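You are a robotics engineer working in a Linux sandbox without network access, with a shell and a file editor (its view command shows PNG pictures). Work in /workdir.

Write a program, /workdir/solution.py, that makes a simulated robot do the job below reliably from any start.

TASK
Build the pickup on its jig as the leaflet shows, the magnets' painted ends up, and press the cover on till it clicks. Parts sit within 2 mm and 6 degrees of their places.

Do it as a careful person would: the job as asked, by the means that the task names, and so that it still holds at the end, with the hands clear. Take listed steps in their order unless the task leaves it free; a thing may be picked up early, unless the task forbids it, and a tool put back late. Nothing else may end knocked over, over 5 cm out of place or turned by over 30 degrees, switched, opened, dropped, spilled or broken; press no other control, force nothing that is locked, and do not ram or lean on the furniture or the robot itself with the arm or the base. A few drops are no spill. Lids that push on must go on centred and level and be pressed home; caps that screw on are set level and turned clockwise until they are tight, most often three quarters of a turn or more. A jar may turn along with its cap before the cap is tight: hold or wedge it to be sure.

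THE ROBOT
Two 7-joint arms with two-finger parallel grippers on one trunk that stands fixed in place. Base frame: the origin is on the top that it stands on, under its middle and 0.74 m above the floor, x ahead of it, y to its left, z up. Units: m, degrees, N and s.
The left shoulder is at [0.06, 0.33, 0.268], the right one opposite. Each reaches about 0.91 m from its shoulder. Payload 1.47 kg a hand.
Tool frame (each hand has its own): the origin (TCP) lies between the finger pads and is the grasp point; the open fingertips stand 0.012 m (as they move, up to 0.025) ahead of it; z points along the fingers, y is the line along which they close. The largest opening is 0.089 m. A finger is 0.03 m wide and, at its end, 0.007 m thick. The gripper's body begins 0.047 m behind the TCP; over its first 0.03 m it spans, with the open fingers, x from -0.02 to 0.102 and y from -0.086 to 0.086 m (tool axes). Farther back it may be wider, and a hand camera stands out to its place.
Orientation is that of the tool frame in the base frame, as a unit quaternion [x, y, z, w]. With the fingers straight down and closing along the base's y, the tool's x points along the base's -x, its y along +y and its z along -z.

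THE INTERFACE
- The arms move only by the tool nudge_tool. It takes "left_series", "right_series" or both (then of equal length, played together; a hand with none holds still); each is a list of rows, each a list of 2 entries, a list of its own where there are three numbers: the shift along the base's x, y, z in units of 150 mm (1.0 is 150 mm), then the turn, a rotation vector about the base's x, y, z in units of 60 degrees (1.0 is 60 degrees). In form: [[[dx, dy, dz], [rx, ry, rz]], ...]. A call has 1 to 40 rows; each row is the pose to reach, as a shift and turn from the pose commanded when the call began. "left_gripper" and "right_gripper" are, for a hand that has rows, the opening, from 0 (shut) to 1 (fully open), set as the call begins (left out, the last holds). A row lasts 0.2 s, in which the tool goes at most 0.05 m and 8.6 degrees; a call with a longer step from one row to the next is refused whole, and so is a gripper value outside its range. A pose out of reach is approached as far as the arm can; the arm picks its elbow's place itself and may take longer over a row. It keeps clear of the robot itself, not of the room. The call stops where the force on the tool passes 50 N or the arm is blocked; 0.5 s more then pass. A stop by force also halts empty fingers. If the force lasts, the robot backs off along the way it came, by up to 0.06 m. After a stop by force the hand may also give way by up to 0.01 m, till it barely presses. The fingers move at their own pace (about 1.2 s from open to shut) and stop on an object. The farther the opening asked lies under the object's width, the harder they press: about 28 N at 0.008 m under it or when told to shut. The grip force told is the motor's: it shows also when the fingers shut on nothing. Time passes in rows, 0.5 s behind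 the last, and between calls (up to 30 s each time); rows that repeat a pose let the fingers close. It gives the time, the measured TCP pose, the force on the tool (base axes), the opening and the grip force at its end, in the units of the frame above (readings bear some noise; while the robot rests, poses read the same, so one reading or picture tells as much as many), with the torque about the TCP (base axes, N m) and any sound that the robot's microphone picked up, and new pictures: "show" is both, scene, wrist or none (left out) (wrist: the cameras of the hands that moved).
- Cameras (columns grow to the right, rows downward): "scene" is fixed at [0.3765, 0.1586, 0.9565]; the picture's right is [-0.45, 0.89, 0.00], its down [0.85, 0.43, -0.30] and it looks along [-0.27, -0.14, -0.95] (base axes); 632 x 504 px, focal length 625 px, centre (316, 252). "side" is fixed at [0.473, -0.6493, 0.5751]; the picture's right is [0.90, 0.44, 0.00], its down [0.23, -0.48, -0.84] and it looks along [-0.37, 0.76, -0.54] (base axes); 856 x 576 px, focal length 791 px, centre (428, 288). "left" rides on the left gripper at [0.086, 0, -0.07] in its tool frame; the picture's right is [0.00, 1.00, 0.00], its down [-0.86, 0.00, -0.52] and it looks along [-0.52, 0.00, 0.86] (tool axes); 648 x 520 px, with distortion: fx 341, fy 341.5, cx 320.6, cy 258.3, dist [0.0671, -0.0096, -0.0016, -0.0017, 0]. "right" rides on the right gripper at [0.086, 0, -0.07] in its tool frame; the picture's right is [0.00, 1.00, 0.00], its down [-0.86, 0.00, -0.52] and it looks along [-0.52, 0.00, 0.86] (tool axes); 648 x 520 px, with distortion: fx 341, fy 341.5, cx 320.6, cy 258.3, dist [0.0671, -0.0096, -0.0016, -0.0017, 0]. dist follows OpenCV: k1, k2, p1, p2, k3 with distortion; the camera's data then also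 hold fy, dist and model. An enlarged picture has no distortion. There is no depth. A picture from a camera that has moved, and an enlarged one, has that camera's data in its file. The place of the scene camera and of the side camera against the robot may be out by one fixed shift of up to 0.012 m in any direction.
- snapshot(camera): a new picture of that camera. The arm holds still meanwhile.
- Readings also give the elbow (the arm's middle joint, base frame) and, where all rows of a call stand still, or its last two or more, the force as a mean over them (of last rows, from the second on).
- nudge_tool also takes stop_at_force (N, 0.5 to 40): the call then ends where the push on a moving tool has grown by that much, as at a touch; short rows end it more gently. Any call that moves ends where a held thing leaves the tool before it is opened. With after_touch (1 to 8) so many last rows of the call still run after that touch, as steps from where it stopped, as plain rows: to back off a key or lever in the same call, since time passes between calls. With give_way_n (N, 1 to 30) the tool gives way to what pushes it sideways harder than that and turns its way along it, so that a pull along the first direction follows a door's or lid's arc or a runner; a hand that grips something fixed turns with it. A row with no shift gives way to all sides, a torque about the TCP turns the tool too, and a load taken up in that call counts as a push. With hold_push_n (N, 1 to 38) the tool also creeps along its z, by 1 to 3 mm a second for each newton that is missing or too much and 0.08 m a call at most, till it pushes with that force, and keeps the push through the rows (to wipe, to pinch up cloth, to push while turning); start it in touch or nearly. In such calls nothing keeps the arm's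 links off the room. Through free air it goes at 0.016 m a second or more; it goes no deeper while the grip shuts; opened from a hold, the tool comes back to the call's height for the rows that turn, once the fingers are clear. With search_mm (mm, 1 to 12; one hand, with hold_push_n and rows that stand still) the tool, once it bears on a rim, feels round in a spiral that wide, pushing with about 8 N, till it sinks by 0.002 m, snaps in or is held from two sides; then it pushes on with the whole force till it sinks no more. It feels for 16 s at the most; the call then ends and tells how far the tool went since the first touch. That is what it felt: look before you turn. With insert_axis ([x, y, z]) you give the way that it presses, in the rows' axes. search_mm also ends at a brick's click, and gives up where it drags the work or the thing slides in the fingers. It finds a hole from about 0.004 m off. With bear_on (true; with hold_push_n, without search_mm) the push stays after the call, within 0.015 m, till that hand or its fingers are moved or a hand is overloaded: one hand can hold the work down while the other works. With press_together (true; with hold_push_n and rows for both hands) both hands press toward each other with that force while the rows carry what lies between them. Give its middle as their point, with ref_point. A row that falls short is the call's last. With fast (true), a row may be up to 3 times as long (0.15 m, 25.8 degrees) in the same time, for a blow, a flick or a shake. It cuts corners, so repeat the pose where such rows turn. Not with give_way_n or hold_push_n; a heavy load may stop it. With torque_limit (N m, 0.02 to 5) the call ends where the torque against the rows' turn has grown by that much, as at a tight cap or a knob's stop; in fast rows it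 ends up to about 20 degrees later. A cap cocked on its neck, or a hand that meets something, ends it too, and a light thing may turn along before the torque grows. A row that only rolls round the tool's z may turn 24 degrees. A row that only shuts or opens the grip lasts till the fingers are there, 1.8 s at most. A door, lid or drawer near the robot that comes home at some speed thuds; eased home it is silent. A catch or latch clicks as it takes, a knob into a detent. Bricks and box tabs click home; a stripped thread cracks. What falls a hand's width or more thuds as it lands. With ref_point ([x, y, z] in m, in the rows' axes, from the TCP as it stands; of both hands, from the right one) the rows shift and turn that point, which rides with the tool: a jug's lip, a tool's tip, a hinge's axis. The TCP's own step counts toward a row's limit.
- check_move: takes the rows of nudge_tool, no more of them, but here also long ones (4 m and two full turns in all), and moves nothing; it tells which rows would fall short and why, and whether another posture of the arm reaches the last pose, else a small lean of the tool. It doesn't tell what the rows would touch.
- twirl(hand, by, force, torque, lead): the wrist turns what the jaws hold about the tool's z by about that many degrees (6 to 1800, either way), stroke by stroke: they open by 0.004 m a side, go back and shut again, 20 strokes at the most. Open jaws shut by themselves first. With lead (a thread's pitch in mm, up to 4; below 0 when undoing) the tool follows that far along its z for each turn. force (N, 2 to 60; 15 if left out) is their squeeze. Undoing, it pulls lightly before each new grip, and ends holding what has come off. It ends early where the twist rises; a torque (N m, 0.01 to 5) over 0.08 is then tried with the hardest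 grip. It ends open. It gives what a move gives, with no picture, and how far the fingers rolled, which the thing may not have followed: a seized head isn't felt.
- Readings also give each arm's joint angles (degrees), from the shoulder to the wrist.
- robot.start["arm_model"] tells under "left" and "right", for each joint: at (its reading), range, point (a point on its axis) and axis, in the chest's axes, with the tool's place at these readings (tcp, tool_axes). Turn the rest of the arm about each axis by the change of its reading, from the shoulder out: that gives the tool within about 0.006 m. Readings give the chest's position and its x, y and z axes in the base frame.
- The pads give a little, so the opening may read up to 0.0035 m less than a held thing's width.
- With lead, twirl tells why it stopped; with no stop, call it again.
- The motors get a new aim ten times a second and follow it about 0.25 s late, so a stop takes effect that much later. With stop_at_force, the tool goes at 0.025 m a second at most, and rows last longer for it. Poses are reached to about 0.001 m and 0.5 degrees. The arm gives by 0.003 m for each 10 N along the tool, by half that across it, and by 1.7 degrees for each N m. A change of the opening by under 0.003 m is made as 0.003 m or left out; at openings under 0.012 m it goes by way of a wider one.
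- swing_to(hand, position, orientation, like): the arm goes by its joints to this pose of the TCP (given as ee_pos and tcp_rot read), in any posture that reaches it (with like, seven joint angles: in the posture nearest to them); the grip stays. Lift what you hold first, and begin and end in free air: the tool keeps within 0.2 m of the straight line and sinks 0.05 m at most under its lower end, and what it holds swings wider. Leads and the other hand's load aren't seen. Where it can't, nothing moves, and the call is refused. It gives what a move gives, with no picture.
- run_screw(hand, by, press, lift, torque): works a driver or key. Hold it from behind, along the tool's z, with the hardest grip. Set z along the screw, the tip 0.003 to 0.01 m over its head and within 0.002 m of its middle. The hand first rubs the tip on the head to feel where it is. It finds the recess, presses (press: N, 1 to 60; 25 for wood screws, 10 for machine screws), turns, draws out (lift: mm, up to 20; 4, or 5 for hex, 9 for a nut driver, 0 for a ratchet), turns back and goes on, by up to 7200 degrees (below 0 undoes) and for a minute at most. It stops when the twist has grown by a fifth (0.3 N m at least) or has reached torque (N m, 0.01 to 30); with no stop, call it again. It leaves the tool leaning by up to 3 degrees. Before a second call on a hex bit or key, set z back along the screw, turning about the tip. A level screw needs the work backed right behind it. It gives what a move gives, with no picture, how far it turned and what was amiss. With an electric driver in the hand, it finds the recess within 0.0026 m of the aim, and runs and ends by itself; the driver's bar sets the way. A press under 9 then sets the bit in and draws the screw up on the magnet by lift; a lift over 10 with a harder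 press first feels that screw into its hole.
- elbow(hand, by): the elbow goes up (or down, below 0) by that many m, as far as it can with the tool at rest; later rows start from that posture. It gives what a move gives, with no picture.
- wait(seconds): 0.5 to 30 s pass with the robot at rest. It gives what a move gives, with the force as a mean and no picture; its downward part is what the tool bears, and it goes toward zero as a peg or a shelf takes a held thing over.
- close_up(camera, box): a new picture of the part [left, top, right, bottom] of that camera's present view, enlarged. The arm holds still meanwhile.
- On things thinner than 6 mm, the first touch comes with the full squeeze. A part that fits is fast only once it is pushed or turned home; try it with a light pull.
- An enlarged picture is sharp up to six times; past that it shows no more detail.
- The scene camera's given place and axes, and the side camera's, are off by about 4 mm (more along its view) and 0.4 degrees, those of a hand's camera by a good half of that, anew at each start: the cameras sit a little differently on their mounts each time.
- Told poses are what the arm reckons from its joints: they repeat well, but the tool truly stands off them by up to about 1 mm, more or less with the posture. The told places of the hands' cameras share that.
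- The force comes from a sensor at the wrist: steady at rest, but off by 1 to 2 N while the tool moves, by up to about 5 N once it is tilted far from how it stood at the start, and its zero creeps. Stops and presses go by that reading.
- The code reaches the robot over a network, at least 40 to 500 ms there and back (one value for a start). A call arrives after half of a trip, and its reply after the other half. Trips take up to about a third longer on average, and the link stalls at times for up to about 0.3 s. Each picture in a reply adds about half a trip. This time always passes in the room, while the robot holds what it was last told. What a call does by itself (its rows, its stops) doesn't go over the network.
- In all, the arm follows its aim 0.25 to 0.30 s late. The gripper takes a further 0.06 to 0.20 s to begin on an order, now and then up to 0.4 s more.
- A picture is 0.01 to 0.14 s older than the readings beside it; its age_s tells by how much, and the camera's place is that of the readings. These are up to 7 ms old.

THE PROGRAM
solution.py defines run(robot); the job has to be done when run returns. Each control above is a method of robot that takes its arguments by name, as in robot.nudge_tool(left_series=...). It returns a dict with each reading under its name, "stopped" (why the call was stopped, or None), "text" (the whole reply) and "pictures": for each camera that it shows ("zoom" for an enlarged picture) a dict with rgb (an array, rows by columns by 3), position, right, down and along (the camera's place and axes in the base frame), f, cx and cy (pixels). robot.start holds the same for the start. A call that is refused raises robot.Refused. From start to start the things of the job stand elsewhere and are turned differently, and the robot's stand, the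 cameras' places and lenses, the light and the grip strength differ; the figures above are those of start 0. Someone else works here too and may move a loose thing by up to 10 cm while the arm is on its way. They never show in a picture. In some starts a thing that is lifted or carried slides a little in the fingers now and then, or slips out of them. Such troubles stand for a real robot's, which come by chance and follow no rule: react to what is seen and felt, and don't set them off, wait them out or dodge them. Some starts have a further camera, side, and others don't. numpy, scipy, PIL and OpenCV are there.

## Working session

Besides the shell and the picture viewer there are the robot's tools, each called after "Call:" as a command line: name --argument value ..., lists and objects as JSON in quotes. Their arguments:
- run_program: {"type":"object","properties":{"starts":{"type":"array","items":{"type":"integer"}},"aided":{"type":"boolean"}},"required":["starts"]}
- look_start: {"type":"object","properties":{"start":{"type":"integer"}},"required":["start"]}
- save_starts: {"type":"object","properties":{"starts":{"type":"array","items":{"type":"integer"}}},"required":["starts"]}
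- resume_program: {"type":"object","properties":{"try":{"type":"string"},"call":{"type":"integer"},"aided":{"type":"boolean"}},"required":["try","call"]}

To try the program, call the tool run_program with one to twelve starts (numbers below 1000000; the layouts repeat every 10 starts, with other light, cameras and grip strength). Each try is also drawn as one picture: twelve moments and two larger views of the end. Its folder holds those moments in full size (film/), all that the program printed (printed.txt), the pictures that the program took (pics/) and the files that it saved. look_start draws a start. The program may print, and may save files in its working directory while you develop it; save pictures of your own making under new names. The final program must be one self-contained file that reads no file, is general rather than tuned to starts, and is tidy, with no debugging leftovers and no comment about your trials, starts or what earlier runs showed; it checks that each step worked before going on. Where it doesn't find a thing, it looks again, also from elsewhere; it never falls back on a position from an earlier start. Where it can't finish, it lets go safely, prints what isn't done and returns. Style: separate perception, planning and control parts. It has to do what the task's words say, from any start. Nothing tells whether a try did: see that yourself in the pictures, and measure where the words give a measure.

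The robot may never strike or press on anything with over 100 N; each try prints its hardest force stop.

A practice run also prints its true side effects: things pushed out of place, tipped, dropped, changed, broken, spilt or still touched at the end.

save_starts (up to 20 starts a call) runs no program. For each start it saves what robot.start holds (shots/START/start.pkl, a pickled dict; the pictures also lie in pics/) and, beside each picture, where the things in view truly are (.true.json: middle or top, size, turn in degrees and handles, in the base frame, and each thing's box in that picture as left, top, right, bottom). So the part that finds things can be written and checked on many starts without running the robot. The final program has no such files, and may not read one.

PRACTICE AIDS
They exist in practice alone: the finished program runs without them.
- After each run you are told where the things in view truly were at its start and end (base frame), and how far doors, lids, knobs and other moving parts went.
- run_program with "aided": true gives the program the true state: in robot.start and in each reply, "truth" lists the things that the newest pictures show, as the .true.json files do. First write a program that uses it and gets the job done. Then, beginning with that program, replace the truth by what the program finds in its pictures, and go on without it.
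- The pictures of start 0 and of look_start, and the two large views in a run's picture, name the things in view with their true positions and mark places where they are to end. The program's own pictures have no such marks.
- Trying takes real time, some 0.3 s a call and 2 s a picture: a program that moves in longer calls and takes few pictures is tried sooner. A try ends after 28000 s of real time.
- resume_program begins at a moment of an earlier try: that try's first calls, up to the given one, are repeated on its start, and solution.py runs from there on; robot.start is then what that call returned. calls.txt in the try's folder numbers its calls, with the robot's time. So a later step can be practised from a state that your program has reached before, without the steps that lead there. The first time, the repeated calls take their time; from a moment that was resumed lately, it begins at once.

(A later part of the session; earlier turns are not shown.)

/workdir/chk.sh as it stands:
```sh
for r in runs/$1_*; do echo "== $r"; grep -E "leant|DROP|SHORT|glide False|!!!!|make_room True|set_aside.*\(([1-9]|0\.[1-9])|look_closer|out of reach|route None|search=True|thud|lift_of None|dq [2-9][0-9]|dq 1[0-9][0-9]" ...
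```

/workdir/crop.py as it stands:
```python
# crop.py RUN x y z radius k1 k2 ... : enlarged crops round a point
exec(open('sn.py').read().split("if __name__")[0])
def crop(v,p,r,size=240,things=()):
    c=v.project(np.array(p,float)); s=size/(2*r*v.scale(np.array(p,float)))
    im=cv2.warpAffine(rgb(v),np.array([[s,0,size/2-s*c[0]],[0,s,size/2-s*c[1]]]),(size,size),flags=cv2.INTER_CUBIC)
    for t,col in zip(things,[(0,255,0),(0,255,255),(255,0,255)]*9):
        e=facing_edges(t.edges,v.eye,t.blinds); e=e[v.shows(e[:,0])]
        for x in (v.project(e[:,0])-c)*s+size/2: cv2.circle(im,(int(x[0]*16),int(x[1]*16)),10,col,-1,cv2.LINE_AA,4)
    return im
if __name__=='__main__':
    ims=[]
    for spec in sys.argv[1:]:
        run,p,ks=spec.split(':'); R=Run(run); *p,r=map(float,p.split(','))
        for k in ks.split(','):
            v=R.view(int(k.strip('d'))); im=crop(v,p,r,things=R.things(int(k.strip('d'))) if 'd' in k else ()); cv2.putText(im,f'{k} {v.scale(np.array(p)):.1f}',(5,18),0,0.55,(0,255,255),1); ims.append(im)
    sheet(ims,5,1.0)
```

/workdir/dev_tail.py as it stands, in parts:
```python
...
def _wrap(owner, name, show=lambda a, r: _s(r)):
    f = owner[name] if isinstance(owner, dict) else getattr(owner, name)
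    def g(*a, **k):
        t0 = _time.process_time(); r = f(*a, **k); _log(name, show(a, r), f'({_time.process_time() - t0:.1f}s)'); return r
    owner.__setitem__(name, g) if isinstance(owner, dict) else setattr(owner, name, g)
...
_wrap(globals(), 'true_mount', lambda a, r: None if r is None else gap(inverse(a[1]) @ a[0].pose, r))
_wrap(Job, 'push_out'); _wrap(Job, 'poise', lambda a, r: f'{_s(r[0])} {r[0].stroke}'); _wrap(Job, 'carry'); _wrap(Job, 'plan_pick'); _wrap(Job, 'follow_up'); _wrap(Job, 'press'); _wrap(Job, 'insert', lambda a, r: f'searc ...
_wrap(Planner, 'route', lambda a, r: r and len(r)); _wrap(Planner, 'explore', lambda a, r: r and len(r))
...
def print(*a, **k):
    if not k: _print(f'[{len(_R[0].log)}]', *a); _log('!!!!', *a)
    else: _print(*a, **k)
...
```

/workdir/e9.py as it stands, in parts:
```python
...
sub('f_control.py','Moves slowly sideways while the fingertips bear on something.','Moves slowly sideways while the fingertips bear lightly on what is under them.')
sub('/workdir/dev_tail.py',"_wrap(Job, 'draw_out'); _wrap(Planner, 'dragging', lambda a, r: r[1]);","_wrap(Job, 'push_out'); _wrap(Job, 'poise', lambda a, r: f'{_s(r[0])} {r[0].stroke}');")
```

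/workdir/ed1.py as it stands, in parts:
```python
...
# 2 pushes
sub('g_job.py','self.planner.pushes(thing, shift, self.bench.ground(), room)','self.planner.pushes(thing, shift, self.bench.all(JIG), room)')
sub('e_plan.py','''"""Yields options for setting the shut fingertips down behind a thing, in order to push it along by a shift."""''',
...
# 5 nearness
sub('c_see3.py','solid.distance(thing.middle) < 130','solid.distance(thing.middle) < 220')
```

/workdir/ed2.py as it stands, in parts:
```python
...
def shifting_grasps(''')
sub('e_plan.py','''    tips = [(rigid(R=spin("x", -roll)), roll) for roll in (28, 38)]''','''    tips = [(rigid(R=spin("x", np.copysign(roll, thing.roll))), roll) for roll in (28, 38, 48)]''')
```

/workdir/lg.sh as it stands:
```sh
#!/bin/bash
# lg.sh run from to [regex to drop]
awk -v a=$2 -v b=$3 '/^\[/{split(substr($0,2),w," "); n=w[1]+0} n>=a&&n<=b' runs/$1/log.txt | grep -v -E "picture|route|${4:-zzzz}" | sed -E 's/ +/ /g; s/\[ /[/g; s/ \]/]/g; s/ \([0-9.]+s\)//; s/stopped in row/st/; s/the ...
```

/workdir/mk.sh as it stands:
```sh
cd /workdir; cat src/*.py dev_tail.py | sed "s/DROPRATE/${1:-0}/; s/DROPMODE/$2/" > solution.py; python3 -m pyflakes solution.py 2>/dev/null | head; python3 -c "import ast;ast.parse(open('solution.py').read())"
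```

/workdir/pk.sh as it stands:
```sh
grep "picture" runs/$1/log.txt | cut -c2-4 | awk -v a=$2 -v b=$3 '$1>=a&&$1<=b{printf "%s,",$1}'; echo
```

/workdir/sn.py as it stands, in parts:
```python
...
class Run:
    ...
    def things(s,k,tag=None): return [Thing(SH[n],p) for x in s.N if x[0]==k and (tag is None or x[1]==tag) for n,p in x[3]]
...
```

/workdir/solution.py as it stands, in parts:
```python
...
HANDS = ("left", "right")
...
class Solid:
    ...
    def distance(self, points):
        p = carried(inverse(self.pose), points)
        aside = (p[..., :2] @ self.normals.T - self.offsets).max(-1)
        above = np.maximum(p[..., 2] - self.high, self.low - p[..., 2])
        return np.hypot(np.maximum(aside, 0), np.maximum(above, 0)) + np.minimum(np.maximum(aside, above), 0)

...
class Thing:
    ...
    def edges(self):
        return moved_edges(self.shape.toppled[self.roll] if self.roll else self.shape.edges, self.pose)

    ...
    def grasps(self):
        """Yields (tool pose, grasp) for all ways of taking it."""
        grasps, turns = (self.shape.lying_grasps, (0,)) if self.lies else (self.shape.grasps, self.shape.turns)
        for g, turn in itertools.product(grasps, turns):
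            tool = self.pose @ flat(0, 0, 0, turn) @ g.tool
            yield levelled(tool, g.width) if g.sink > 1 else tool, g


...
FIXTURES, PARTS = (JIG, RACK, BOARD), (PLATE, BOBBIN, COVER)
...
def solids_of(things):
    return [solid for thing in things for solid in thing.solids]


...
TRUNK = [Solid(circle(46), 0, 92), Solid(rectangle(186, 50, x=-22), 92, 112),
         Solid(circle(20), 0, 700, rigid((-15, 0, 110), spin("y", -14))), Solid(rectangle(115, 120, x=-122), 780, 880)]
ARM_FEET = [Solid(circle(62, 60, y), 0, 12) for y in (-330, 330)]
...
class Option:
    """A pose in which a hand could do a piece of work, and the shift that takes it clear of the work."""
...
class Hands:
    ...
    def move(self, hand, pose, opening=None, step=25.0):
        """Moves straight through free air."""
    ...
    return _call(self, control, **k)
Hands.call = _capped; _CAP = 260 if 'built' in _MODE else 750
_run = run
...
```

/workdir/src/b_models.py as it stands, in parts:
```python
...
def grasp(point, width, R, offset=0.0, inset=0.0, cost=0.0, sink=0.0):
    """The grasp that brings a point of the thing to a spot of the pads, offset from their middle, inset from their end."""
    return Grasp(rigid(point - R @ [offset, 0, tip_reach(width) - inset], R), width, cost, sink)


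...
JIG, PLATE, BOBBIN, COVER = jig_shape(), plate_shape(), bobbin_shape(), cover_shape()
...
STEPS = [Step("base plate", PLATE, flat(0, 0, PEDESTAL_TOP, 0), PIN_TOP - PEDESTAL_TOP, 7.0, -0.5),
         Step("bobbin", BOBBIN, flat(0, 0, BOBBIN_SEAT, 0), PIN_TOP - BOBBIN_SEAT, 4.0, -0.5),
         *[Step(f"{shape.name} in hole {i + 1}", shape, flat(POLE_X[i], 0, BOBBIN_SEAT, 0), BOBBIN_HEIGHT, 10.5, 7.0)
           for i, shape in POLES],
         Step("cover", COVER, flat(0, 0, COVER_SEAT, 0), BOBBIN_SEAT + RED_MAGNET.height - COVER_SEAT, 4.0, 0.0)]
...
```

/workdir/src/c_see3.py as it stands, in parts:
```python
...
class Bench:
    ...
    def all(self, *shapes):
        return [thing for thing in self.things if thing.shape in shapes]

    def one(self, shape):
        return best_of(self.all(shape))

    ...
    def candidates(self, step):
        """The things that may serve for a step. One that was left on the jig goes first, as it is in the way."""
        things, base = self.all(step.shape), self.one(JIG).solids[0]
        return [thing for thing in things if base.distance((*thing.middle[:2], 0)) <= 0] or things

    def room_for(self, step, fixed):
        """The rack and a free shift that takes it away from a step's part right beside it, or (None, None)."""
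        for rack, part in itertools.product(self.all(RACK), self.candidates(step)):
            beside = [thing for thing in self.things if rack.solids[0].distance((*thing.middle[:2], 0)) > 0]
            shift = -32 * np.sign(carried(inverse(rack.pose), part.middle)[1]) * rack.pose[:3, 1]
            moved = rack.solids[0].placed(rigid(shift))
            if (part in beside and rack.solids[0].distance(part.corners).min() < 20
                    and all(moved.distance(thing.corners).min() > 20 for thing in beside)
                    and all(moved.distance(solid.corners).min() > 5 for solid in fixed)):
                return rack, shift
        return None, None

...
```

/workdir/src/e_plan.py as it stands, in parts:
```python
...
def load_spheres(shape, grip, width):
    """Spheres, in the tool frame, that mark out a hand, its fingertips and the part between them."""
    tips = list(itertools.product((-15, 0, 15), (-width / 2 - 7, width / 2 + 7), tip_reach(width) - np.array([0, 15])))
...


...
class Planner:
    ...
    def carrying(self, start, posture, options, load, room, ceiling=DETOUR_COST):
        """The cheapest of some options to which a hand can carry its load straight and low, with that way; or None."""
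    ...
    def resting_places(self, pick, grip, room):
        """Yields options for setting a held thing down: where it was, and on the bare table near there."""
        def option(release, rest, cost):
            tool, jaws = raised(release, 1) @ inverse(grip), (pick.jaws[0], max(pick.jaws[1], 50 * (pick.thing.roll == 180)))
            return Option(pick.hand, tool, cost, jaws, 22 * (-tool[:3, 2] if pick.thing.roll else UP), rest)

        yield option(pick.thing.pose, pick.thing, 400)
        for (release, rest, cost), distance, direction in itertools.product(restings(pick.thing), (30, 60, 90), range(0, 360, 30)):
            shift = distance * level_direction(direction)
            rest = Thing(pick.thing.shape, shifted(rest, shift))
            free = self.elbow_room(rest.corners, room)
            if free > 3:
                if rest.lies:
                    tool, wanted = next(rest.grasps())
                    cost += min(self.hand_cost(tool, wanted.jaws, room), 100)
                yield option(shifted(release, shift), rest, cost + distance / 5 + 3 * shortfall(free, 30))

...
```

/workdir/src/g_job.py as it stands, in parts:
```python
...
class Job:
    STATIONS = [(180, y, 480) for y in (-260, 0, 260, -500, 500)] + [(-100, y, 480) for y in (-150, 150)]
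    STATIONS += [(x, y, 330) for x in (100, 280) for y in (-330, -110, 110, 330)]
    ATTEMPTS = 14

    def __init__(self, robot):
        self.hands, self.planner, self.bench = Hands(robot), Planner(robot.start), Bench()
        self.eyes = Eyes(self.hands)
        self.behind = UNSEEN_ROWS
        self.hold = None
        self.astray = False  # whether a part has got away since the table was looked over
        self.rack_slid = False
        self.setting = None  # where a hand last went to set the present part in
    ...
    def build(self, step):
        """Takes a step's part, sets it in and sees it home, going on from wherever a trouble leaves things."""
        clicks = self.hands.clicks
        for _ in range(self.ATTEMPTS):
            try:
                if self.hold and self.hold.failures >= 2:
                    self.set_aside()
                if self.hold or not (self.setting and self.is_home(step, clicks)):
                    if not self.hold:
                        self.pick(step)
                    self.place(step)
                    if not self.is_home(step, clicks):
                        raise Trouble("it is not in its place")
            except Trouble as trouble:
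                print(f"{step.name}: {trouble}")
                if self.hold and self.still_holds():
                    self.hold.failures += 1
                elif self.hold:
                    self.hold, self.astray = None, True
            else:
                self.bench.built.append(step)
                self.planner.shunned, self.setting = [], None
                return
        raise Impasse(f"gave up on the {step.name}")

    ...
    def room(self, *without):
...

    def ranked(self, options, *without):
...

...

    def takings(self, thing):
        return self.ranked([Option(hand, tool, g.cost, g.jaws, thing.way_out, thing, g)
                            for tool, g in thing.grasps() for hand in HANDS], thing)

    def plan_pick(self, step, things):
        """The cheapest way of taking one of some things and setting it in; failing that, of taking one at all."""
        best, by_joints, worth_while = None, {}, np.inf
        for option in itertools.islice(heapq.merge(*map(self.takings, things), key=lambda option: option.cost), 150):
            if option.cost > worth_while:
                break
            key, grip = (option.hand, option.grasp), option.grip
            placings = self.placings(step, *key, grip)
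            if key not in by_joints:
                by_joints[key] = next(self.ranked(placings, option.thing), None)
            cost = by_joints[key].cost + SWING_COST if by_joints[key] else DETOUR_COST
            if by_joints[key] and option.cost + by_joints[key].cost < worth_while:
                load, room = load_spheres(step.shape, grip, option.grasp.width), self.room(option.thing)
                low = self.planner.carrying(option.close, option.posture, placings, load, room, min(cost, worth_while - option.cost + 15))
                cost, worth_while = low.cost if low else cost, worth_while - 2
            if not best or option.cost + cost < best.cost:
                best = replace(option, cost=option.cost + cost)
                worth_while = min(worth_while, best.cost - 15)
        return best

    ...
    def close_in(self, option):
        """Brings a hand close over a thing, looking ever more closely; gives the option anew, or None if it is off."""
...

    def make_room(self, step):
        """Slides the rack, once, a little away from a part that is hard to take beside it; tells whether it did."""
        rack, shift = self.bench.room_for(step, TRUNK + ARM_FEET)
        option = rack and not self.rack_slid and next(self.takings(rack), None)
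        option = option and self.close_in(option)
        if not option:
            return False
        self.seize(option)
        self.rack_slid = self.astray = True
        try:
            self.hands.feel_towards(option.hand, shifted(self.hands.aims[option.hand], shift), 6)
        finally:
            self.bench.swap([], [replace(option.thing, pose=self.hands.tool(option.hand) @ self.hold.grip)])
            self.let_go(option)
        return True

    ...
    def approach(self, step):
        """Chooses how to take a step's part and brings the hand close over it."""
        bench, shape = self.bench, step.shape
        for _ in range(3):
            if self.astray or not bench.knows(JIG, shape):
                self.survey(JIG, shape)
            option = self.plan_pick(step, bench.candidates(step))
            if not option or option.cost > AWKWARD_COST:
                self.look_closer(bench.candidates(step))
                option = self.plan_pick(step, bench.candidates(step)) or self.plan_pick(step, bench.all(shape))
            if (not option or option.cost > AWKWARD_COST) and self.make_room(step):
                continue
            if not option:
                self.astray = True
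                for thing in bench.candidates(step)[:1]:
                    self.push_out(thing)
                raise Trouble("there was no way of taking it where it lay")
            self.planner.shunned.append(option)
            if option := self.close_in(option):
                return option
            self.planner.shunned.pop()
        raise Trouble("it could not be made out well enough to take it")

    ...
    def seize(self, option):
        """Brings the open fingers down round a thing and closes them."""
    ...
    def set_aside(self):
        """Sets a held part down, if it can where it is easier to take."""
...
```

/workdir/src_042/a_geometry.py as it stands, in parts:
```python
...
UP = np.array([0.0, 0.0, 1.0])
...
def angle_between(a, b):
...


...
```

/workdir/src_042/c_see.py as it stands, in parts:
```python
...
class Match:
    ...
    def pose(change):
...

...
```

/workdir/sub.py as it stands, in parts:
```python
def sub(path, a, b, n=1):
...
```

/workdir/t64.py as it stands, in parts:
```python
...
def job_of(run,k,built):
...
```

```bash
cd /workdir && ./lg.sh 048_start8 26 104 "^ +<(red|blue|jig|rack|cover|leaf|board)|swing|true_mount|review|explore" | cut -c1-170 | head -70; sh pk.sh 048_start8 26 135
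```

```text
 <bobbin [173.6 20.4 6.9] y-94 t0.6 s0.78/1.00 err[-0.3 -0.3 -2.5] tt0>
 <base p [142.6 13.6 13.7] y-108 t10.7 s0.90/0.51 err[-1. -1.3 -0.7] tt14>
 <bobbin [173.6 20.3 9.3] y-94 t0.6 s0.84/0.92 err[-0.3 -0.4 -0.2] tt0>
 <base p [143.3 14.2 16.3] y-108 t4.0 s0.95/1.00 err[-0.5 -0.5 1.2] tt14>
[32 210] plan_pick <opt right c184 [136.4 5.1 46.7] lean36 yaw-108 g76 [7 80 96 113 -50 114 -125]>
 <bobbin [174.7 20.5 9.6] y-94 t0.5 s0.87/0.91 err[0.7 -0.2 0.] tt0>
 <base p [143.8 14.3 14.7] y-108 t13.7 s0.99/1.00 err[0.3 -0.5 0.4] tt14>
[37 250] look_closer None
[37 250] plan_pick <opt left c221 [135.3 -3.5 41.4] lean18 yaw-108 g70 [98 2 -36 135 -154 -33 114]>
[37 250] make_room False
[45 270] !!!! base plate: no clear way for the left arm
[45 270] plan_pick <opt left c216 [135.3 -3.5 41.4] lean18 yaw72 g77 [84 1 -22 135 -155 -33 -65]>
 <bobbin [174.4 20.9 9.3] y-94 t0.6 s0.85/0.90 err[0.3 0.2 -0.3] tt0>
 <base p [143.5 14.7 15.1] y-108 t13.6 s0.97/1.00 err[-0. -0.2 0.8] tt14>
[47 273] look_closer None
[47 273] plan_pick <opt left c232 [134.8 -3.5 41.6] lean17 yaw72 g77 [127 4 -66 135 -152 -35 -68]>
[47 273] make_room False
[52 287] nudge l [139.5 -5.4 121.3] w 40.4 F [0.2 -0.3 -0.1] [124 3 -61 135 -153 -34 -66] 
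 <bobbin [174.6 20.7 9.2] y-93 t0.2 s0.86/0.81 err[0.6 -0. -0.3] tt0>
 <base p [143.8 14.9 14.8] y-108 t13.3 s0.97/1.00 err[0.3 0.1 0.5] tt14>
[53 287] follow_up <opt left c232 [135.2 -3.2 41.4] lean17 yaw72 g77 [127 3 -66 135 -152 -34 -68]>
[54 290] nudge l [139.5 -5.4 121.3] w 40.4 F [0.2 -0.5 -0.3] [124 3 -61 135 -153 -34 -66] 
[55 291] nudge l [139.9 -5. 63.2] w 40.4 F [0.1 -0.4 0.] [109 12 -52 141 -129 -29 -95] 
[56 291] measure <base p [144. 14.7 14.3] y-108 t13.1 s0.88/1.00 err[0.5 -0.1 0.] tt14>
[56 291] follow_up None
[56 291] plan_pick <opt left c202 [135.3 -3.2 41.1] lean18 yaw72 g77 [102 2 -39 135 -155 -34 -66]>
[57 294] nudge l [140. -4.7 120.8] w 40.4 F [0.4 -0.1 0.] [122 2 -60 135 -153 -34 -67] 
 <bobbin [174.5 20.8 9.7] y-94 t0.4 s0.87/0.90 err[0.4 0. 0.2] tt0>
 <base p [143.6 14.7 14.9] y-108 t13.9 s0.99/1.00 err[0.1 -0.1 0.7] tt14>
[65 309] look_closer None
[65 309] plan_pick <opt left c221 [135.1 -3.1 41.6] lean18 yaw71 g77 [98 2 -36 135 -154 -33 -66]>
[65 309] make_room False
[74 330] !!!! base plate: no clear way for the left arm
[74 330] plan_pick <opt left c257 [135.1 -3.1 41.6] lean18 yaw71 g77 [72 1 -10 135 -156 -33 -65]>
 <bobbin [174.6 21.2 9.7] y-94 t0.4 s0.87/0.91 err[0.6 0.5 0.2] tt0>
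 <base p [143.7 15.1 14.9] y-108 t14.1 s0.99/1.00 err[0.2 0.3 0.7] tt14>
[81 344] look_closer None
[81 344] plan_pick <opt left c263 [135.2 -2.9 41.5] lean18 yaw-108 g70 [103 2 -40 135 -155 -34 114]>
[81 344] make_room False
[89 364] nudge l [140.3 -4.3 120.3] w 40.4 F [0.5 -0.1 0.1] [101 2 -38 135 -155 -34 115] 
 <bobbin [174.7 20.8 9.2] y-94 t0.3 s0.93/0.79 err[0.7 0.1 -0.3] tt0>
 <base p [143.8 14.6 14.8] y-108 t14.8 s0.96/1.00 err[0.3 -0.3 0.6] tt14>
[90 364] follow_up <opt left c263 [135.3 -3.5 41.2] lean18 yaw-108 g70 [103 2 -40 135 -155 -34 114]>
[91 366] nudge l [140.9 -5.1 120.1] w 40.4 F [0.4 -0.4 0.1] [101 2 -38 135 -155 -34 114] 
[92 367] nudge l [140.7 -5.5 61.8] w 40.4 F [0.4 -0.3 -0.2] [92 10 -34 141 -134 -27 89] 
[93 367] measure <base p [143.7 14.6 14.9] y-108 t15.2 s0.95/1.00 err[0.2 -0.3 0.7] tt14>
[93 367] follow_up <opt left c263 [135.2 -3.5 41.2] lean17 yaw-108 g70 [103 2 -40 135 -155 -34 115]>
[94 369] nudge l [139.6 -5. 59.] w 40.4 F [0.4 -0.3 0.1] [91 10 -34 141 -133 -26 88] 
[95 372] nudge l [136.5 -3.8 42.6] w 40.4 F [0.2 0.7 1.1] [88 12 -31 143 -126 -25 81] stop_at_force=4 st 11 (left hand): touch
[96 374] nudge l [135. -4.6 47.3] w 9.2 F [-4. 1.4 13.8] [89 12 -32 143 -128 -25 83] 
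[97 376] nudge l [135. -5. 47.1] w 40.0 F [0.5 -0.1 -0.1] [90 12 -32 142 -129 -25 84] 
[98 377] nudge l [142.8 -6.2 66.5] w 40.0 F [0.2 -0.2 -0.5] [93 10 -35 139 -136 -28 92] 
[99 378] nudge l [140.5 -6.5 70.] w 40.0 F [0.2 -0.2 0.1] [93 9 -35 139 -137 -28 93] 
[99 378] !!!! base plate: the fingers closed to 9.2 mm
[99 378] plan_pick <opt left c258 [135.2 -3.5 41.2] lean17 yaw72 g77 [106 2 -43 135 -154 -34 -66]>
[100 380] nudge l [140.3 -6.6 120.1] w 40.0 F [0.2 -0.1 -0.3] [101 2 -38 134 -154 -34 114] 
 <bobbin [185.2 17.6 9.1] y-91 t0.2 s0.88/1.00 err[0.2 -0.2 -0.4] tt0>
 <base p [154.1 10.7 14.3] y-101 t11.1 s0.98/1.00 err[0.4 -0.6 0.8] tt12>
[102 382] look_closer None
[102 382] plan_pick None
[102 382] plan_pick None
[102 382] make_room False
[102 382] !!!! base plate: no hand can get at it
30,32,37,47,53,56,65,81,90,93,102,110,115,117,120,125,130,132,135,
```

```bash
cd /workdir && python3 crop.py 048_start8:150,12,14,90:37,90,93,102,117 && python3 - <<'E'
import cv2
im=cv2.imread('/workdir/pics/a.png'); cv2.imwrite('/workdir/pics/a.png',cv2.resize(im,None,fx=1.3,fy=1.3,interpolation=cv2.INTER_CUBIC))
E
```

```text
(no output)
```

View /workdir/pics/a.png

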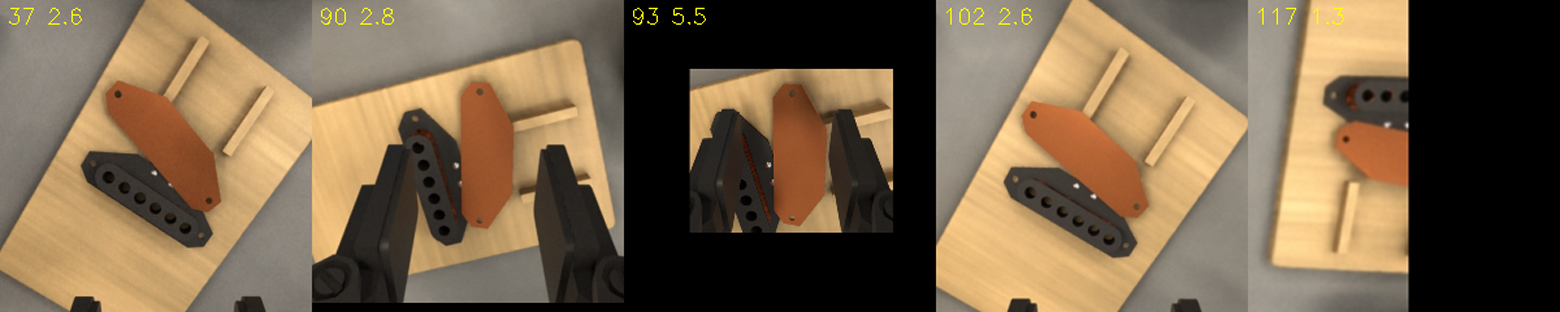

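```bash
cd /workdir && python3 - <<'E'
from sub import sub
sub('c_see3.py','''    def room_for(self, step, fixed):''','''    def beside(self, step):
        """The other larger parts that lie right by those that may serve for a step."""
        solids = solids_of(self.candidates(step))
        return [part for part in self.all(*PARTS) if part.shape is not step.shape
                and any(solid.distance(part.edges[:, 0]).min() < 14 for solid in solids)]

    def room_for(self, step, fixed):''')
sub('g_job.py','''    def takings(self, thing):
        return self.ranked([Option(hand, tool, g.cost, g.jaws, thing.way_out, thing, g)
                            for tool, g in thing.grasps() for hand in HANDS], thing)
''','''    def takings(self, *things):
        """Yields the ways of taking one of some things, the cheaper ones first."""
        return heapq.merge(*[self.ranked([Option(hand, tool, g.cost, g.jaws, thing.way_out, thing, g)
                                          for tool, g in thing.grasps() for hand in HANDS], thing)
                             for thing in things], key=lambda option: option.cost)
''')
sub('g_job.py','itertools.islice(heapq.merge(*map(self.takings, things), key=lambda option: option.cost), 150)','itertools.islice(self.takings(*things), 150)')
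sub('g_job.py','''    def make_room(self, step):
        """Slides the rack, once, a little away from a part that is hard to take beside it; tells whether it did."""
        rack, shift = self.bench.room_for(step, TRUNK + ARM_FEET)
        option = rack and not self.rack_slid and next(self.takings(rack), None)
        option = option and self.close_in(option)
        if not option:
            return False
        self.seize(option)
        self.rack_slid = self.astray = True
''','''    def take_obstacle(self, things):
        """Closes a hand on one of some things that are in the way; gives the option taken, or None."""
        option = next(self.takings(*things), None)
        self.planner.shunned += [option] if option else []
        if option := option and self.close_in(option):
            self.astray = True
            self.seize(option)
        return option

    def clear_beside(self, step):
        """Sets aside another part that lies right by a step's part; tells whether it did."""
        option = self.take_obstacle(self.bench.beside(step))
        if option:
            self.hold.failures = self.PATIENCE
            self.hands.move(option.hand, option.close, step=8.0)
            self.set_aside()
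        return bool(option)

    def slide_rack(self, step):
        """Slides the rack, once, a little away from a step's part that lies right by it; tells whether it did."""
        rack, shift = self.bench.room_for(step, TRUNK + ARM_FEET)
        option = rack and not self.rack_slid and self.take_obstacle([rack])
        if not option:
            return False
        self.rack_slid = True
''')
sub('g_job.py','and self.make_room(step):','and (self.clear_beside(step) or self.slide_rack(step)):')
sub('g_job.py','    ATTEMPTS = 14\n','    ATTEMPTS = 14  # at one step\n    PATIENCE = 2  # the failures after which a held part is set down\n')
sub('g_job.py','self.hold.failures >= 2','self.hold.failures >= self.PATIENCE')
sub('/workdir/dev_tail.py',"_wrap(Job, 'make_room')","_wrap(Job, 'slide_rack'); _wrap(Job, 'clear_beside')")
sub('/workdir/chk.sh','make_room True','slide_rack True|clear_beside True')
E
sed -n '/def take_obstacle/,/def plan_pushes/p' src/g_job.py; sh mk.sh 0 shortbuilt0; sed -i 's/ATTEMPTS = 14/ATTEMPTS = 6/' solution.py
```

```text
    def take_obstacle(self, things):
        """Closes a hand on one of some things that are in the way; gives the option taken, or None."""
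        option = next(self.takings(*things), None)
        self.planner.shunned += [option] if option else []
        if option := option and self.close_in(option):
            self.astray = True
            self.seize(option)
        return option

    def clear_beside(self, step):
        """Sets aside another part that lies right by a step's part; tells whether it did."""
        option = self.take_obstacle(self.bench.beside(step))
        if option:
            self.hold.failures = self.PATIENCE
            self.hands.move(option.hand, option.close, step=8.0)
            self.set_aside()
        return bool(option)

    def slide_rack(self, step):
        """Slides the rack, once, a little away from a step's part that lies right by it; tells whether it did."""
        rack, shift = self.bench.room_for(step, TRUNK + ARM_FEET)
        option = rack and not self.rack_slid and self.take_obstacle([rack])
        if not option:
            return False
        self.rack_slid = True
        try:
            self.hands.feel_towards(option.hand, shifted(self.hands.aims[option.hand], shift), 6)
        finally:
            self.bench.swap([], [replace(option.thing, pose=self.hands.tool(option.hand) @ self.hold.grip)])
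            self.let_go(option)
        return True

    def plan_pushes(self, thing):
```

Call:
resume_program --try "045_start8" --call 44 --aided true

```text
start 8: the program ran to its end; ended at 836 s after 265 calls; force stops 0; side effects: none; picture: runs/049_start8/film.png
truly, at the start (base frame, m): copper base plate middle [0.106, 0.025, 0.018], turned -94.0 degrees; wound bobbin middle [0.17, 0.021, 0.017], turned -94.0 degrees; blue-tipped pole magnet middle [0.25, -0.333, 0.01], turned -125.0 degrees; blue-tipped pole magnet middle [0.177, -0.344, 0.02], turned -145.0 degrees; red-tipped pole magnet middle [0.209, -0.412, 0.011], turned 27.0 degrees; red-tipped pole magnet middle [0.222, -0.379, 0.011], turned 29.0 degrees; blue-tipped pole magnet middle [0.225, -0.327, 0.01], turned -35.0 degrees; blue-tipped pole magnet middle [0.137, -0.409, 0.01], turned -15.0 degrees; pickup cover middle [0.303, -0.074, 0.007], turned -62.0 degrees; pickup leaflet middle [0.496, -0.121, 0.133], turned -79.0 degrees; pickup parts board middle [0.169, 0.021, 0.009], turned -94.0 degrees; red plug middle [0.219, -0.8, 0.006], turned 90.0 degrees; red patch lead middle [0.239, -0.717, 0.003]; pickup jig middle [0.167, -0.17, 0.019], turned -90.0 degrees; red plug middle [0.259, -0.8, 0.006], turned 86.0 degrees; blue plug middle [0.301, -0.8, 0.006], turned 125.0 degrees
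truly, at the end (base frame, m): copper base plate middle [0.14, 0.016, 0.014], turned -94.0 degrees; wound bobbin middle [0.171, 0.021, 0.017], turned -93.0 degrees; blue-tipped pole magnet middle [0.25, -0.333, 0.01], turned -125.0 degrees; blue-tipped pole magnet middle [0.177, -0.344, 0.02], turned -145.0 degrees; red-tipped pole magnet middle [0.209, -0.412, 0.011], turned 27.0 degrees; red-tipped pole magnet middle [0.222, -0.379, 0.011], turned 29.0 degrees; blue-tipped pole magnet middle [0.225, -0.327, 0.01], turned -35.0 degrees; blue-tipped pole magnet middle [0.137, -0.409, 0.01], turned -15.0 degrees; pickup cover middle [0.303, -0.074, 0.007], turned -62.0 degrees
[125] base plate: it could not be made out well enough to take it
[227] base plate: it could not be made out well enough to take it
[251] base plate: no hand can get at it
[260] Stopped: dev cap. Not done: base plate, bobbin, cover.
[262] real 1199 cpu 322 sim 836.3
```

```bash
cd /workdir && ./lg.sh 049_start8 26 255 "^ +<(red|blue|jig|rack|cover|leaf|board|bobbin|base)|swing|true_mount|review|explore|look_closer|slide_rack" | cut -c1-150 | head -64
```

```text
[32 206] plan_pick <opt left c226 [133.6 -3.5 41.5] lean16 yaw-108 g70 [100 3 -35 133 -158 -35 120]>
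[37 246] plan_pick <opt left c222 [135.6 -3.1 41.3] lean18 yaw-108 g70 [100 2 -38 135 -155 -34 114]>
[42 261] nudge l [174.8 20.8 120.8] w 25.6 F [-0.3 0.1 -0.3] [63 -18 7 154 3 43 -26] 
[43 261] follow_up <opt left c30 [174.2 20.8 44.4] lean1 yaw-94 g8 [63 -17 7 153 3 44 -27]>
[44 263] nudge l [174. 20. 121.2] w 25.6 F [-0.5 0.2 -0.2] [63 -17 7 153 3 44 -26] 
[45 264] nudge l [174.4 20.3 66.] w 25.6 F [-0.5 0.3 -0.3] [62 -8 8 156 2 32 -26] 
[46 264] measure <bobbin [174.2 20.8 9.5] y-94 t0.0 s0.73/0.98 err[0.2 0.1 -0.] tt0>
[46 264] follow_up <opt left c30 [174.2 20.8 44.5] lean0 yaw-94 g8 [63 -18 7 154 3 44 -26]>
[47 266] nudge l [174.1 20.5 63.3] w 25.6 F [-0.4 0.3 0.] [62 -8 8 157 2 31 -25] 
[48 269] nudge l [174.4 20.9 44.6] w 25.6 F [-0.2 0.2 -0.2] [62 -4 8 158 1 26 -25] stop_at_force=4 
[49 270] nudge l [174.5 21. 44.5] w 16.0 F [-0.3 0.1 0.] [62 -4 8 158 1 26 -25] 
[50 272] nudge l [174.4 20.6 66.7] w 16.0 F [-0.3 0.1 -0.9] [62 -8 8 157 2 32 -26] 
[52 273] nudge l [174.4 20.5 67.3] w 16.0 F [-0.2 -0.1 -0.9] [62 -8 8 157 2 32 -26] 
[52 273] glide None 2 drift [0 0 0 0 0 0 0]
[52 273] carry <opt left c446 [174.2 21. 45.5] lean0 yaw-94 g0 [62 -8 8 157 2 32 -26]>
[53 274] nudge l [174.4 20.6 67.3] w 16.0 F [-0.3 0.1 -1.] [62 -8 8 157 2 32 -26] 
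[54 277] nudge l [174.4 20.9 46.8] w 16.0 F [-0.2 0.1 0.] [61 -5 8 158 2 26 -25] stop_at_force=4 st 13 (left hand): touch
[55 279] nudge l [174.4 20.9 46.7] w 26.0 F [-0.4 -0.1 -0.1] [62 -4 8 158 2 26 -25] 
[56 280] nudge l [174. 21.2 70.6] w 26.0 F [-0.5 0. -0.4] [62 -10 8 157 3 32 -26] 
[56 280] set_aside None
[56 280] clear_beside True
[57 282] nudge l [174.1 21.2 120.8] w 26.0 F [-0.2 0.2 -0.1] [62 -18 8 154 4 43 -27] 
[69 304] plan_pick None
[74 343] plan_pick None
[74 343] plan_pick None
[76 353] nudge r [178.6 20.7 121.2] w 26.0 F [0.5 0.3 -0.1] [74 -9 -4 145 5 45 -20] 
[77 353] follow_up <opt right c16 [176.6 20.9 43.1] lean5 yaw86 g0 [81 -8 -12 145 4 45 -20]>
[78 356] nudge r [178.8 20.6 121.1] w 26.0 F [0.6 0.2 -0.3] [74 -8 -5 145 6 45 -21] 
[79 358] nudge r [178.4 21. 64.9] w 26.0 F [0.7 0.3 0.3] [74 0 -4 148 8 34 -24] 
[80 358] measure <bobbin [173.6 20.9 10.8] y-94 t4.9 s0.83/0.97 err[0.2 0.1 0.6] tt5>
[80 358] follow_up <opt right c16 [176.3 20.8 42.7] lean5 yaw86 g0 [81 -9 -12 145 4 45 -20]>
[81 359] nudge r [177.4 20.6 60.8] w 26.0 F [0.3 0.1 -0.2] [74 1 -4 148 8 33 -24] 
[82 362] nudge r [176.8 20.9 42.8] w 26.0 F [0.4 0.4 0.] [74 4 -4 148 10 30 -25] stop_at_force=4 
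[83 363] nudge r [176.7 20.6 42.6] w 16.0 F [0.5 0.2 0.2] [74 4 -4 148 10 30 -25] 
[84 365] nudge r [178.4 19.7 64.6] w 16.0 F [0.2 0. -0.7] [73 0 -4 148 8 34 -24] 
[86 366] nudge r [176.8 20.4 65.6] w 16.0 F [0.3 -0.1 -0.8] [74 0 -4 148 8 34 -24] 
[86 366] glide None 2 drift [0 0 0 0 0 0 0]
[86 366] carry <opt right c441 [176.3 20.6 43.6] lean5 yaw86 g0 [74 0 -4 148 8 34 -24]>
[87 367] nudge r [176.7 20.2 65.3] w 16.0 F [0.5 -0.1 -0.5] [74 0 -4 148 8 34 -24] 
[88 371] nudge r [176. 20.8 42.8] w 16.0 F [0.3 0. 0.4] [73 4 -3 148 10 30 -25] stop_at_force=4 st 14 (right hand): touch
[89 372] nudge r [176. 20.7 42.7] w 26.0 F [0.2 -0.1 -0.1] [73 4 -3 148 10 30 -25] 
[90 373] nudge r [176. 20.6 66.5] w 26.0 F [0.2 -0.3 -0.3] [73 0 -3 148 8 34 -23] 
[90 373] set_aside None
[90 373] clear_beside True
[91 375] nudge r [175.7 20.7 120.6] w 26.0 F [0.4 -0.1 -0.4] [72 -8 -2 145 6 45 -21] 
[101 391] plan_pick None
[106 430] plan_pick None
[106 430] plan_pick None
[111 448] nudge l [177.9 21.3 121.3] w 26.0 F [0.1 0.1 -0.2] [99 -19 -33 152 -8 46 160] 
[112 448] follow_up <opt left c21 [176.2 21.1 42.2] lean5 yaw87 g0 [105 -20 -39 152 -10 47 162]>
[113 451] nudge l [178. 21.4 121.2] w 26.0 F [-0.1 0.1 0.1] [99 -19 -33 152 -7 46 159] 
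[114 453] nudge l [177.9 21.2 64.3] w 26.0 F [-0.2 0.5 -0.3] [101 -8 -35 155 0 34 152] 
[115 453] measure <bobbin [173.6 21.3 10.5] y-94 t5.2 s0.75/0.98 err[0.3 0.5 0.3] tt5>
[115 453] follow_up <opt left c21 [176.4 21. 42.3] lean5 yaw86 g0 [105 -19 -39 152 -10 47 162]>
[116 454] nudge l [177.8 21.1 61.1] w 26.0 F [-0.1 0.2 -0.3] [101 -7 -35 155 1 33 152] 
[117 457] nudge l [176.7 21.3 43.3] w 26.0 F [-0.2 0.3 0.] [102 -3 -35 155 6 30 149] stop_at_force=4 
[118 458] nudge l [176.8 21.3 43.2] w 16.0 F [-0.1 0.3 -0.2] [102 -3 -35 155 6 30 149] 
[119 461] nudge l [178.3 20.6 63.9] w 16.0 F [-0.2 0.1 -0.5] [100 -7 -34 154 0 34 153] 
[121 462] nudge l [176.4 21.5 66.4] w 16.0 F [0. 0.4 -1.] [100 -8 -34 155 0 35 154] 
[121 462] glide None 2 drift [0 0 0 0 0 0 0]
[121 462] carry <opt left c443 [176.5 21.3 44.2] lean5 yaw86 g0 [100 -8 -34 155 0 35 154]>
[122 463] nudge l [176.5 21.5 66.3] w 16.0 F [0. 0.3 -0.8] [100 -8 -34 155 0 35 154] 
[123 467] nudge l [176.5 20.7 43.6] w 16.0 F [-0.3 0.2 0.9] [101 -3 -34 156 6 29 148] stop_at_force=4 st 14 (left hand): touch
[124 468] nudge l [176.5 20.7 43.5] w 26.0 F [-0.1 0.1 -0.2] [101 -3 -34 156 6 29 148] 
```

```bash
cd /workdir && python3 - <<'E'
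from sub import sub
sub('e_plan.py','(30, 60, 90), range(0, 360, 30)','(30, 60, 90, 130, 170), range(0, 360, 30)')
E
cat > t76.py <<'E'
exec(open('t64.py').read().split("\nif __name__")[0])
np.set_printoptions(precision=1,suppress=True)
def show(o): return o and (o.hand,round(o.cost),o.tool[:3,3],o.grasp and (o.grasp.width,o.grasp.cost),round(angle_between(o.tool[:3,2],-UP)))
j=job_of('049_start8',43,0); B=j.bench; t=B.one(BOBBIN); o=next(j.takings(t)); B.things.remove(t); t0=time.time()
opts=list(j.planner.resting_places(o,o.grip,j.room()))
low=j.planner.carrying(o.close,o.posture,opts,load_spheres(t.shape,o.grip,o.grasp.width),j.room()) or next(j.ranked(opts),None)
print(show(o),show(low),time.time()-t0,flush=True)
for k in (43,77):
    j=job_of('049_start8',k,0); B=j.bench; B.things.remove(B.one(BOBBIN)); t=B.one(PLATE); t0=time.time(); print(t.pose[:3,3],t.tilt,show(j.plan_pick(STEPS[0],[t])),time.time()-t0,flush=True)
E
python3 t76.py; sed -n 94,101p runs/049_start8/calls.txt | tr '\n' ';'
```

```text
('left', 30, array([174.2,  20.8,  44.4]), (16.0, 8.0), 1) ('left', 50, array([321.2, 106. ,  36. ]), None, 0) 0.16420388221740723
[143.3  14.6  15.3] 12.382880935809025 ('right', 140, array([141.7,  15.7,  42.9]), (30.0, 63.120000000000005), 32) 0.6289963722229004
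[143.4  16.5  13.3] 18.064858927005513 ('right', 162, array([144.8,  29.5,  39.8]), (30.0, 76.12), 31) 0.6587460041046143
94 265.8 s nudge_tool;95 268.6 s nudge_tool;96 270.2 s nudge_tool;97 271.6 s nudge_tool;98 271.9 s check_move;99 273.0 s nudge_tool;100 274.0 s nudge_tool;101 277.4 s nudge_tool;
```

```bash
cd /workdir && sh mk.sh 0 shortbuilt0; sed -i 's/ATTEMPTS = 14/ATTEMPTS = 5/; s/_CAP = 260/_CAP = 150/' solution.py
```

```text
(no output)
```

Call:
resume_program --try "045_start8" --call 44 --aided true

```text
start 8: the program ran to its end; ended at 457 s after 133 calls; force stops 0; side effects: none; picture: runs/050_start8/film.png
truly, at the start (base frame, m): copper base plate middle [0.106, 0.025, 0.018], turned -94.0 degrees; wound bobbin middle [0.17, 0.021, 0.017], turned -94.0 degrees; blue-tipped pole magnet middle [0.25, -0.333, 0.01], turned -125.0 degrees; blue-tipped pole magnet middle [0.177, -0.344, 0.02], turned -145.0 degrees; red-tipped pole magnet middle [0.209, -0.412, 0.011], turned 27.0 degrees; red-tipped pole magnet middle [0.222, -0.379, 0.011], turned 29.0 degrees; blue-tipped pole magnet middle [0.225, -0.327, 0.01], turned -35.0 degrees; blue-tipped pole magnet middle [0.137, -0.409, 0.01], turned -15.0 degrees; pickup cover middle [0.303, -0.074, 0.007], turned -62.0 degrees; pickup leaflet middle [0.496, -0.121, 0.133], turned -79.0 degrees; pickup parts board middle [0.169, 0.021, 0.009], turned -94.0 degrees; red plug middle [0.219, -0.8, 0.006], turned 90.0 degrees; red patch lead middle [0.239, -0.717, 0.003]; pickup jig middle [0.167, -0.17, 0.019], turned -90.0 degrees; red plug middle [0.259, -0.8, 0.006], turned 86.0 degrees; blue plug middle [0.301, -0.8, 0.006], turned 125.0 degrees
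truly, at the end (base frame, m): copper base plate middle [0.163, -0.17, 0.028], turned 90.0 degrees; wound bobbin middle [0.256, 0.169, 0.008], turned -94.0 degrees; blue-tipped pole magnet middle [0.25, -0.333, 0.01], turned -125.0 degrees; blue-tipped pole magnet middle [0.177, -0.344, 0.02], turned -145.0 degrees; red-tipped pole magnet middle [0.209, -0.412, 0.011], turned 27.0 degrees; red-tipped pole magnet middle [0.222, -0.379, 0.011], turned 29.0 degrees; blue-tipped pole magnet middle [0.225, -0.327, 0.01], turned -35.0 degrees; blue-tipped pole magnet middle [0.137, -0.409, 0.01], turned -15.0 degrees; pickup cover middle [0.303, -0.074, 0.007], turned -62.0 degrees
truly, parts that move: shipping box right lid wing turns from 90 (shut) to 0 (open) degrees: 0 at the start, 0 to 0 on the way, 0 at the end
[82] base plate: stopped (right hand): the held thing left the tool; the commanded pose is now the measured one
[130] real 555 cpu 128 sim 457.3
```

```bash
cd /workdir && ./lg.sh 050_start8 54 132 "^ +<(red|blue|jig|rack|cover|leaf|board|bobbin)|swing|true_mount|review|explore|look_closer|slide_rack" | cut -c1-160 | head -60;  sh pk.sh 050_start8 54 135
```

```text
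[54 276] nudge r [259.3 167.8 120.8] w 26.0 F [0.4 -0.3 -0.4] [49 21 21 110 -9 51 -12] 
 <base p [138.4 14.7 10.9] y-94 t8.2 s0.98/1.00 err[-0.7 -0. -3.9] tt19>
 <base p [138.6 14.6 12.5] y-94 t8.5 s0.98/1.00 err[-0.5 -0.1 -2.3] tt19>
[64 292] plan_pick <opt right c211 [134.1 27. 40.3] lean29 yaw-94 g76 [-35 -30 109 119 21 81 154]>
 <base p [139.3 14.7 14.2] y-94 t15.1 s0.87/1.00 err[0.2 -0. -1.1] tt19>
[69 330] plan_pick <opt right c242 [133.9 28.5 39.] lean32 yaw-94 g76 [133 24 -57 117 13 82 161]>
[69 330] clear_beside False
[72 340] nudge r [127.6 29.5 119.2] w 40.0 F [0.6 -0.5 0.2] [130 23 -53 117 12 81 162] 
 <base p [139.1 15.3 13.5] y-94 t19.7 s1.00/1.00 err[0.6 0.6 0.6] tt19>
[73 340] follow_up <opt right c242 [139.3 28.2 39.6] lean31 yaw-94 g76 [132 24 -58 118 12 80 159]>
[74 342] nudge r [146.8 27.4 119.3] w 40.0 F [0.9 -0.6 0.] [128 22 -54 118 11 80 161] 
[75 343] nudge r [146.5 26.7 60.4] w 40.0 F [0.5 -1. 0.2] [126 30 -50 120 17 72 158] 
[76 343] measure <base p [139. 14.1 14.2] y-94 t20.0 s0.74/0.93 err[0.5 -0.6 1.3] tt19>
[76 343] follow_up <opt right c242 [139.3 27.3 40.2] lean31 yaw-94 g76 [132 24 -57 117 13 81 159]>
[77 345] nudge r [145.6 27.2 57.7] w 40.0 F [0.3 -0.8 0.2] [125 30 -50 120 17 73 157] 
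[78 348] nudge r [139.7 27.4 37.3] w 40.0 F [0.3 -0.9 0.6] [124 33 -48 120 19 70 157] stop_at_force=4 st 12 (right hand): touch
[79 350] nudge r [140.2 27.6 37.9] w 29.6 F [0.9 -1.3 3.3] [124 33 -48 120 19 70 157] 
[80 351] nudge r [146.8 27.1 60.9] w 29.6 F [0.3 -0.5 -0.3] [125 30 -50 120 16 73 158] 
[81 353] nudge r [146.5 27.1 119.9] w 29.6 F [0.2 -0.5 -0.2] [128 22 -53 118 10 80 161] 
[82 355] !!!! base plate: stopped (right hand): the held thing left the tool; the commanded pose is now the measured one
 <base p [192.1 152.3 5.9] y-57 t3.5 s1.00/1.00 err[-1.3 1.1 5.5] tt180>
 <base p [192.3 151.4 3.5] y-57 t3.7 s1.00/1.00 err[-1. 0.3 3.5] tt180>
[92 369] plan_pick <opt left c75 [189.9 150.4 26.8] lean4 yaw-57 g0 [138 46 -114 153 -128 -64 108]>
[97 402] nudge l [190.9 152.2 121.1] w 40.4 F [-0.2 0.2 -0.1] [137 49 -114 154 -127 -66 106] 
 <base p [194.1 151. 1.7] y-57 t0.8 s1.00/1.00 err[0.8 -0.2 1.5] tt180>
[98 402] follow_up None
[98 402] plan_pick <opt right c110 [194.2 143.6 31.] lean19 yaw123 g64 [86 22 -7 106 -11 66 -38]>
[106 420] nudge r [194. 143.2 120.9] w 40.0 F [0.4 -0.2 0.1] [83 21 -4 106 -13 66 -38] 
 <base p [193. 151.6 0.7] y-57 t0.3 s1.00/1.00 err[-0.3 0.4 0.5] tt180>
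[107 420] follow_up <opt right c110 [193.3 144. 30.] lean18 yaw123 g64 [85 21 -7 107 -11 66 -38]>
[108 425] nudge r [193.6 143.5 120.6] w 40.0 F [0. -0.6 0.3] [83 21 -4 107 -12 66 -38] 
[109 426] nudge r [193.4 143.7 52.] w 40.0 F [0.1 -0.3 0.6] [82 28 -3 109 -13 57 -35] 
[110 426] measure <base p [192.9 151.9 1.2] y-57 t0.0 s0.96/1.00 err[-0.4 0.7 1.] tt180>
[110 426] follow_up <opt right c110 [193.2 144.1 30.5] lean18 yaw123 g64 [85 21 -7 107 -11 66 -38]>
[111 428] nudge r [193.6 144.2 49.3] w 40.0 F [0.2 -0.2 0.5] [82 28 -3 110 -14 56 -35] 
[112 432] nudge r [193.4 144.1 27.4] w 40.0 F [0.2 -0.9 1.2] [82 30 -3 110 -14 54 -35] stop_at_force=4 st 12 (right hand): touch
[113 433] nudge r [193.3 144.7 28.2] w 29.6 F [-0.4 0.2 2.6] [82 30 -3 110 -14 54 -35] 
[114 435] nudge r [193.2 143.6 52.5] w 29.6 F [0.1 -0.3 -0.2] [81 28 -2 110 -14 57 -35] 
[116 440] nudge r [162.6 -172.9 71.6] w 29.6 F [0.4 -0.5 -0.4] [72 -27 -9 169 -14 55 -15] 
[116 440] glide None 21 drift [-1 0 1 0 0 0 0]
[116 440] carry <opt right c29 [162.1 -173.2 61.4] lean18 yaw90 g0 [72 -27 -9 169 -14 55 -15]>
[117 440] sight_assembly [167.1 -169.5 1.5] <jig [167.4 -171.5 0.] y-90 t0.0 s0.72/0.55 err[0.4 -1.5 -1.] tt0>
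[118 442] nudge r [163.7 -177.8 69.7] w 29.6 F [0. -0.3 -0.5] [72 -28 -9 170 -15 55 -16] 
[119 442] sight_assembly [166.8 -170.3 1.3] <jig [166.8 -172.1 0.] y-90 t0.0 s0.62/0.49 err[-0.2 -2.1 -1.] tt0>
[119 442] find_held <base p [167.8 -172.5 42.1] y-90 t0.5 s0.93/0.80 err[-0.2 -0.5 0.9] tt180> moved [-0.7 0.1 0.8 0.2 0.5 0.]
[120 443] nudge r [162.7 -175.4 71.9] w 29.6 F [0.1 -0.3 -0.5] [72 -28 -8 170 -14 56 -15] 
[121 443] sight_assembly [166.9 -171.1 1.6] <jig [167. -173.2 0.] y-90 t0.0 s0.63/0.49 err[0. -3.2 -1.] tt0>
[121 443] find_held <base p [166.9 -170.4 44.3] y-90 t0.2 s0.93/0.78 err[-0.1 -0.4 1.1] tt180> moved [-0.1 -0. 0. -0.1 -0. 0.]
[122 445] nudge r [162.8 -176.3 73.1] w 29.6 F [-0.1 -0.6 -0.1] [72 -28 -8 170 -14 56 -15] 
[123 446] nudge r [162.8 -176. 70.8] w 29.6 F [-0.1 0.1 0.] [72 -28 -8 170 -14 55 -15] 
[124 448] nudge r [162.6 -176.1 56.4] w 29.6 F [0. 0.1 0.] [72 -24 -9 170 -15 51 -15] stop_at_force=4 
[124 448] insert search=False lift -0.2
[125 450] nudge r [162.6 -176.1 56.4] w 40.0 F [0. -0.3 0.1] [72 -24 -9 170 -15 51 -15] 
[126 451] nudge r [162.9 -176.1 80.3] w 40.0 F [-0.2 -0.4 -0.6] [72 -30 -8 169 -14 58 -16] 
[127 451] sight_assembly [167.3 -169.2 1.8] <jig [167.4 -171.2 0.] y-90 t0.0 s0.72/0.84 err[0.4 -1.2 -1.] tt0>
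[127 451] lift_of 0.04553873700816524
[127 451] build =========== done base plate
[127 451] set_aside None
[128 453] nudge r [163. -176.8 120.7] w 40.0 F [0.2 -0.2 -0.3] [73 -37 -8 166 -13 69 -16] 
[130 457] !!!! real 555 cpu 128 sim 457.3
57,62,64,69,73,76,85,90,92,98,107,110,117,119,121,127,
```

```bash
cd /workdir && python3 crop.py 050_start8:193,152,1,50:98,107,110 050_start8:139,14,14,50:73,76 && python3 - <<'E'
import cv2
im=cv2.imread('/workdir/pics/a.png'); cv2.imwrite('/workdir/pics/a.png',cv2.resize(im,None,fx=1.3,fy=1.3,interpolation=cv2.INTER_CUBIC))
E
```

```text
(no output)
```

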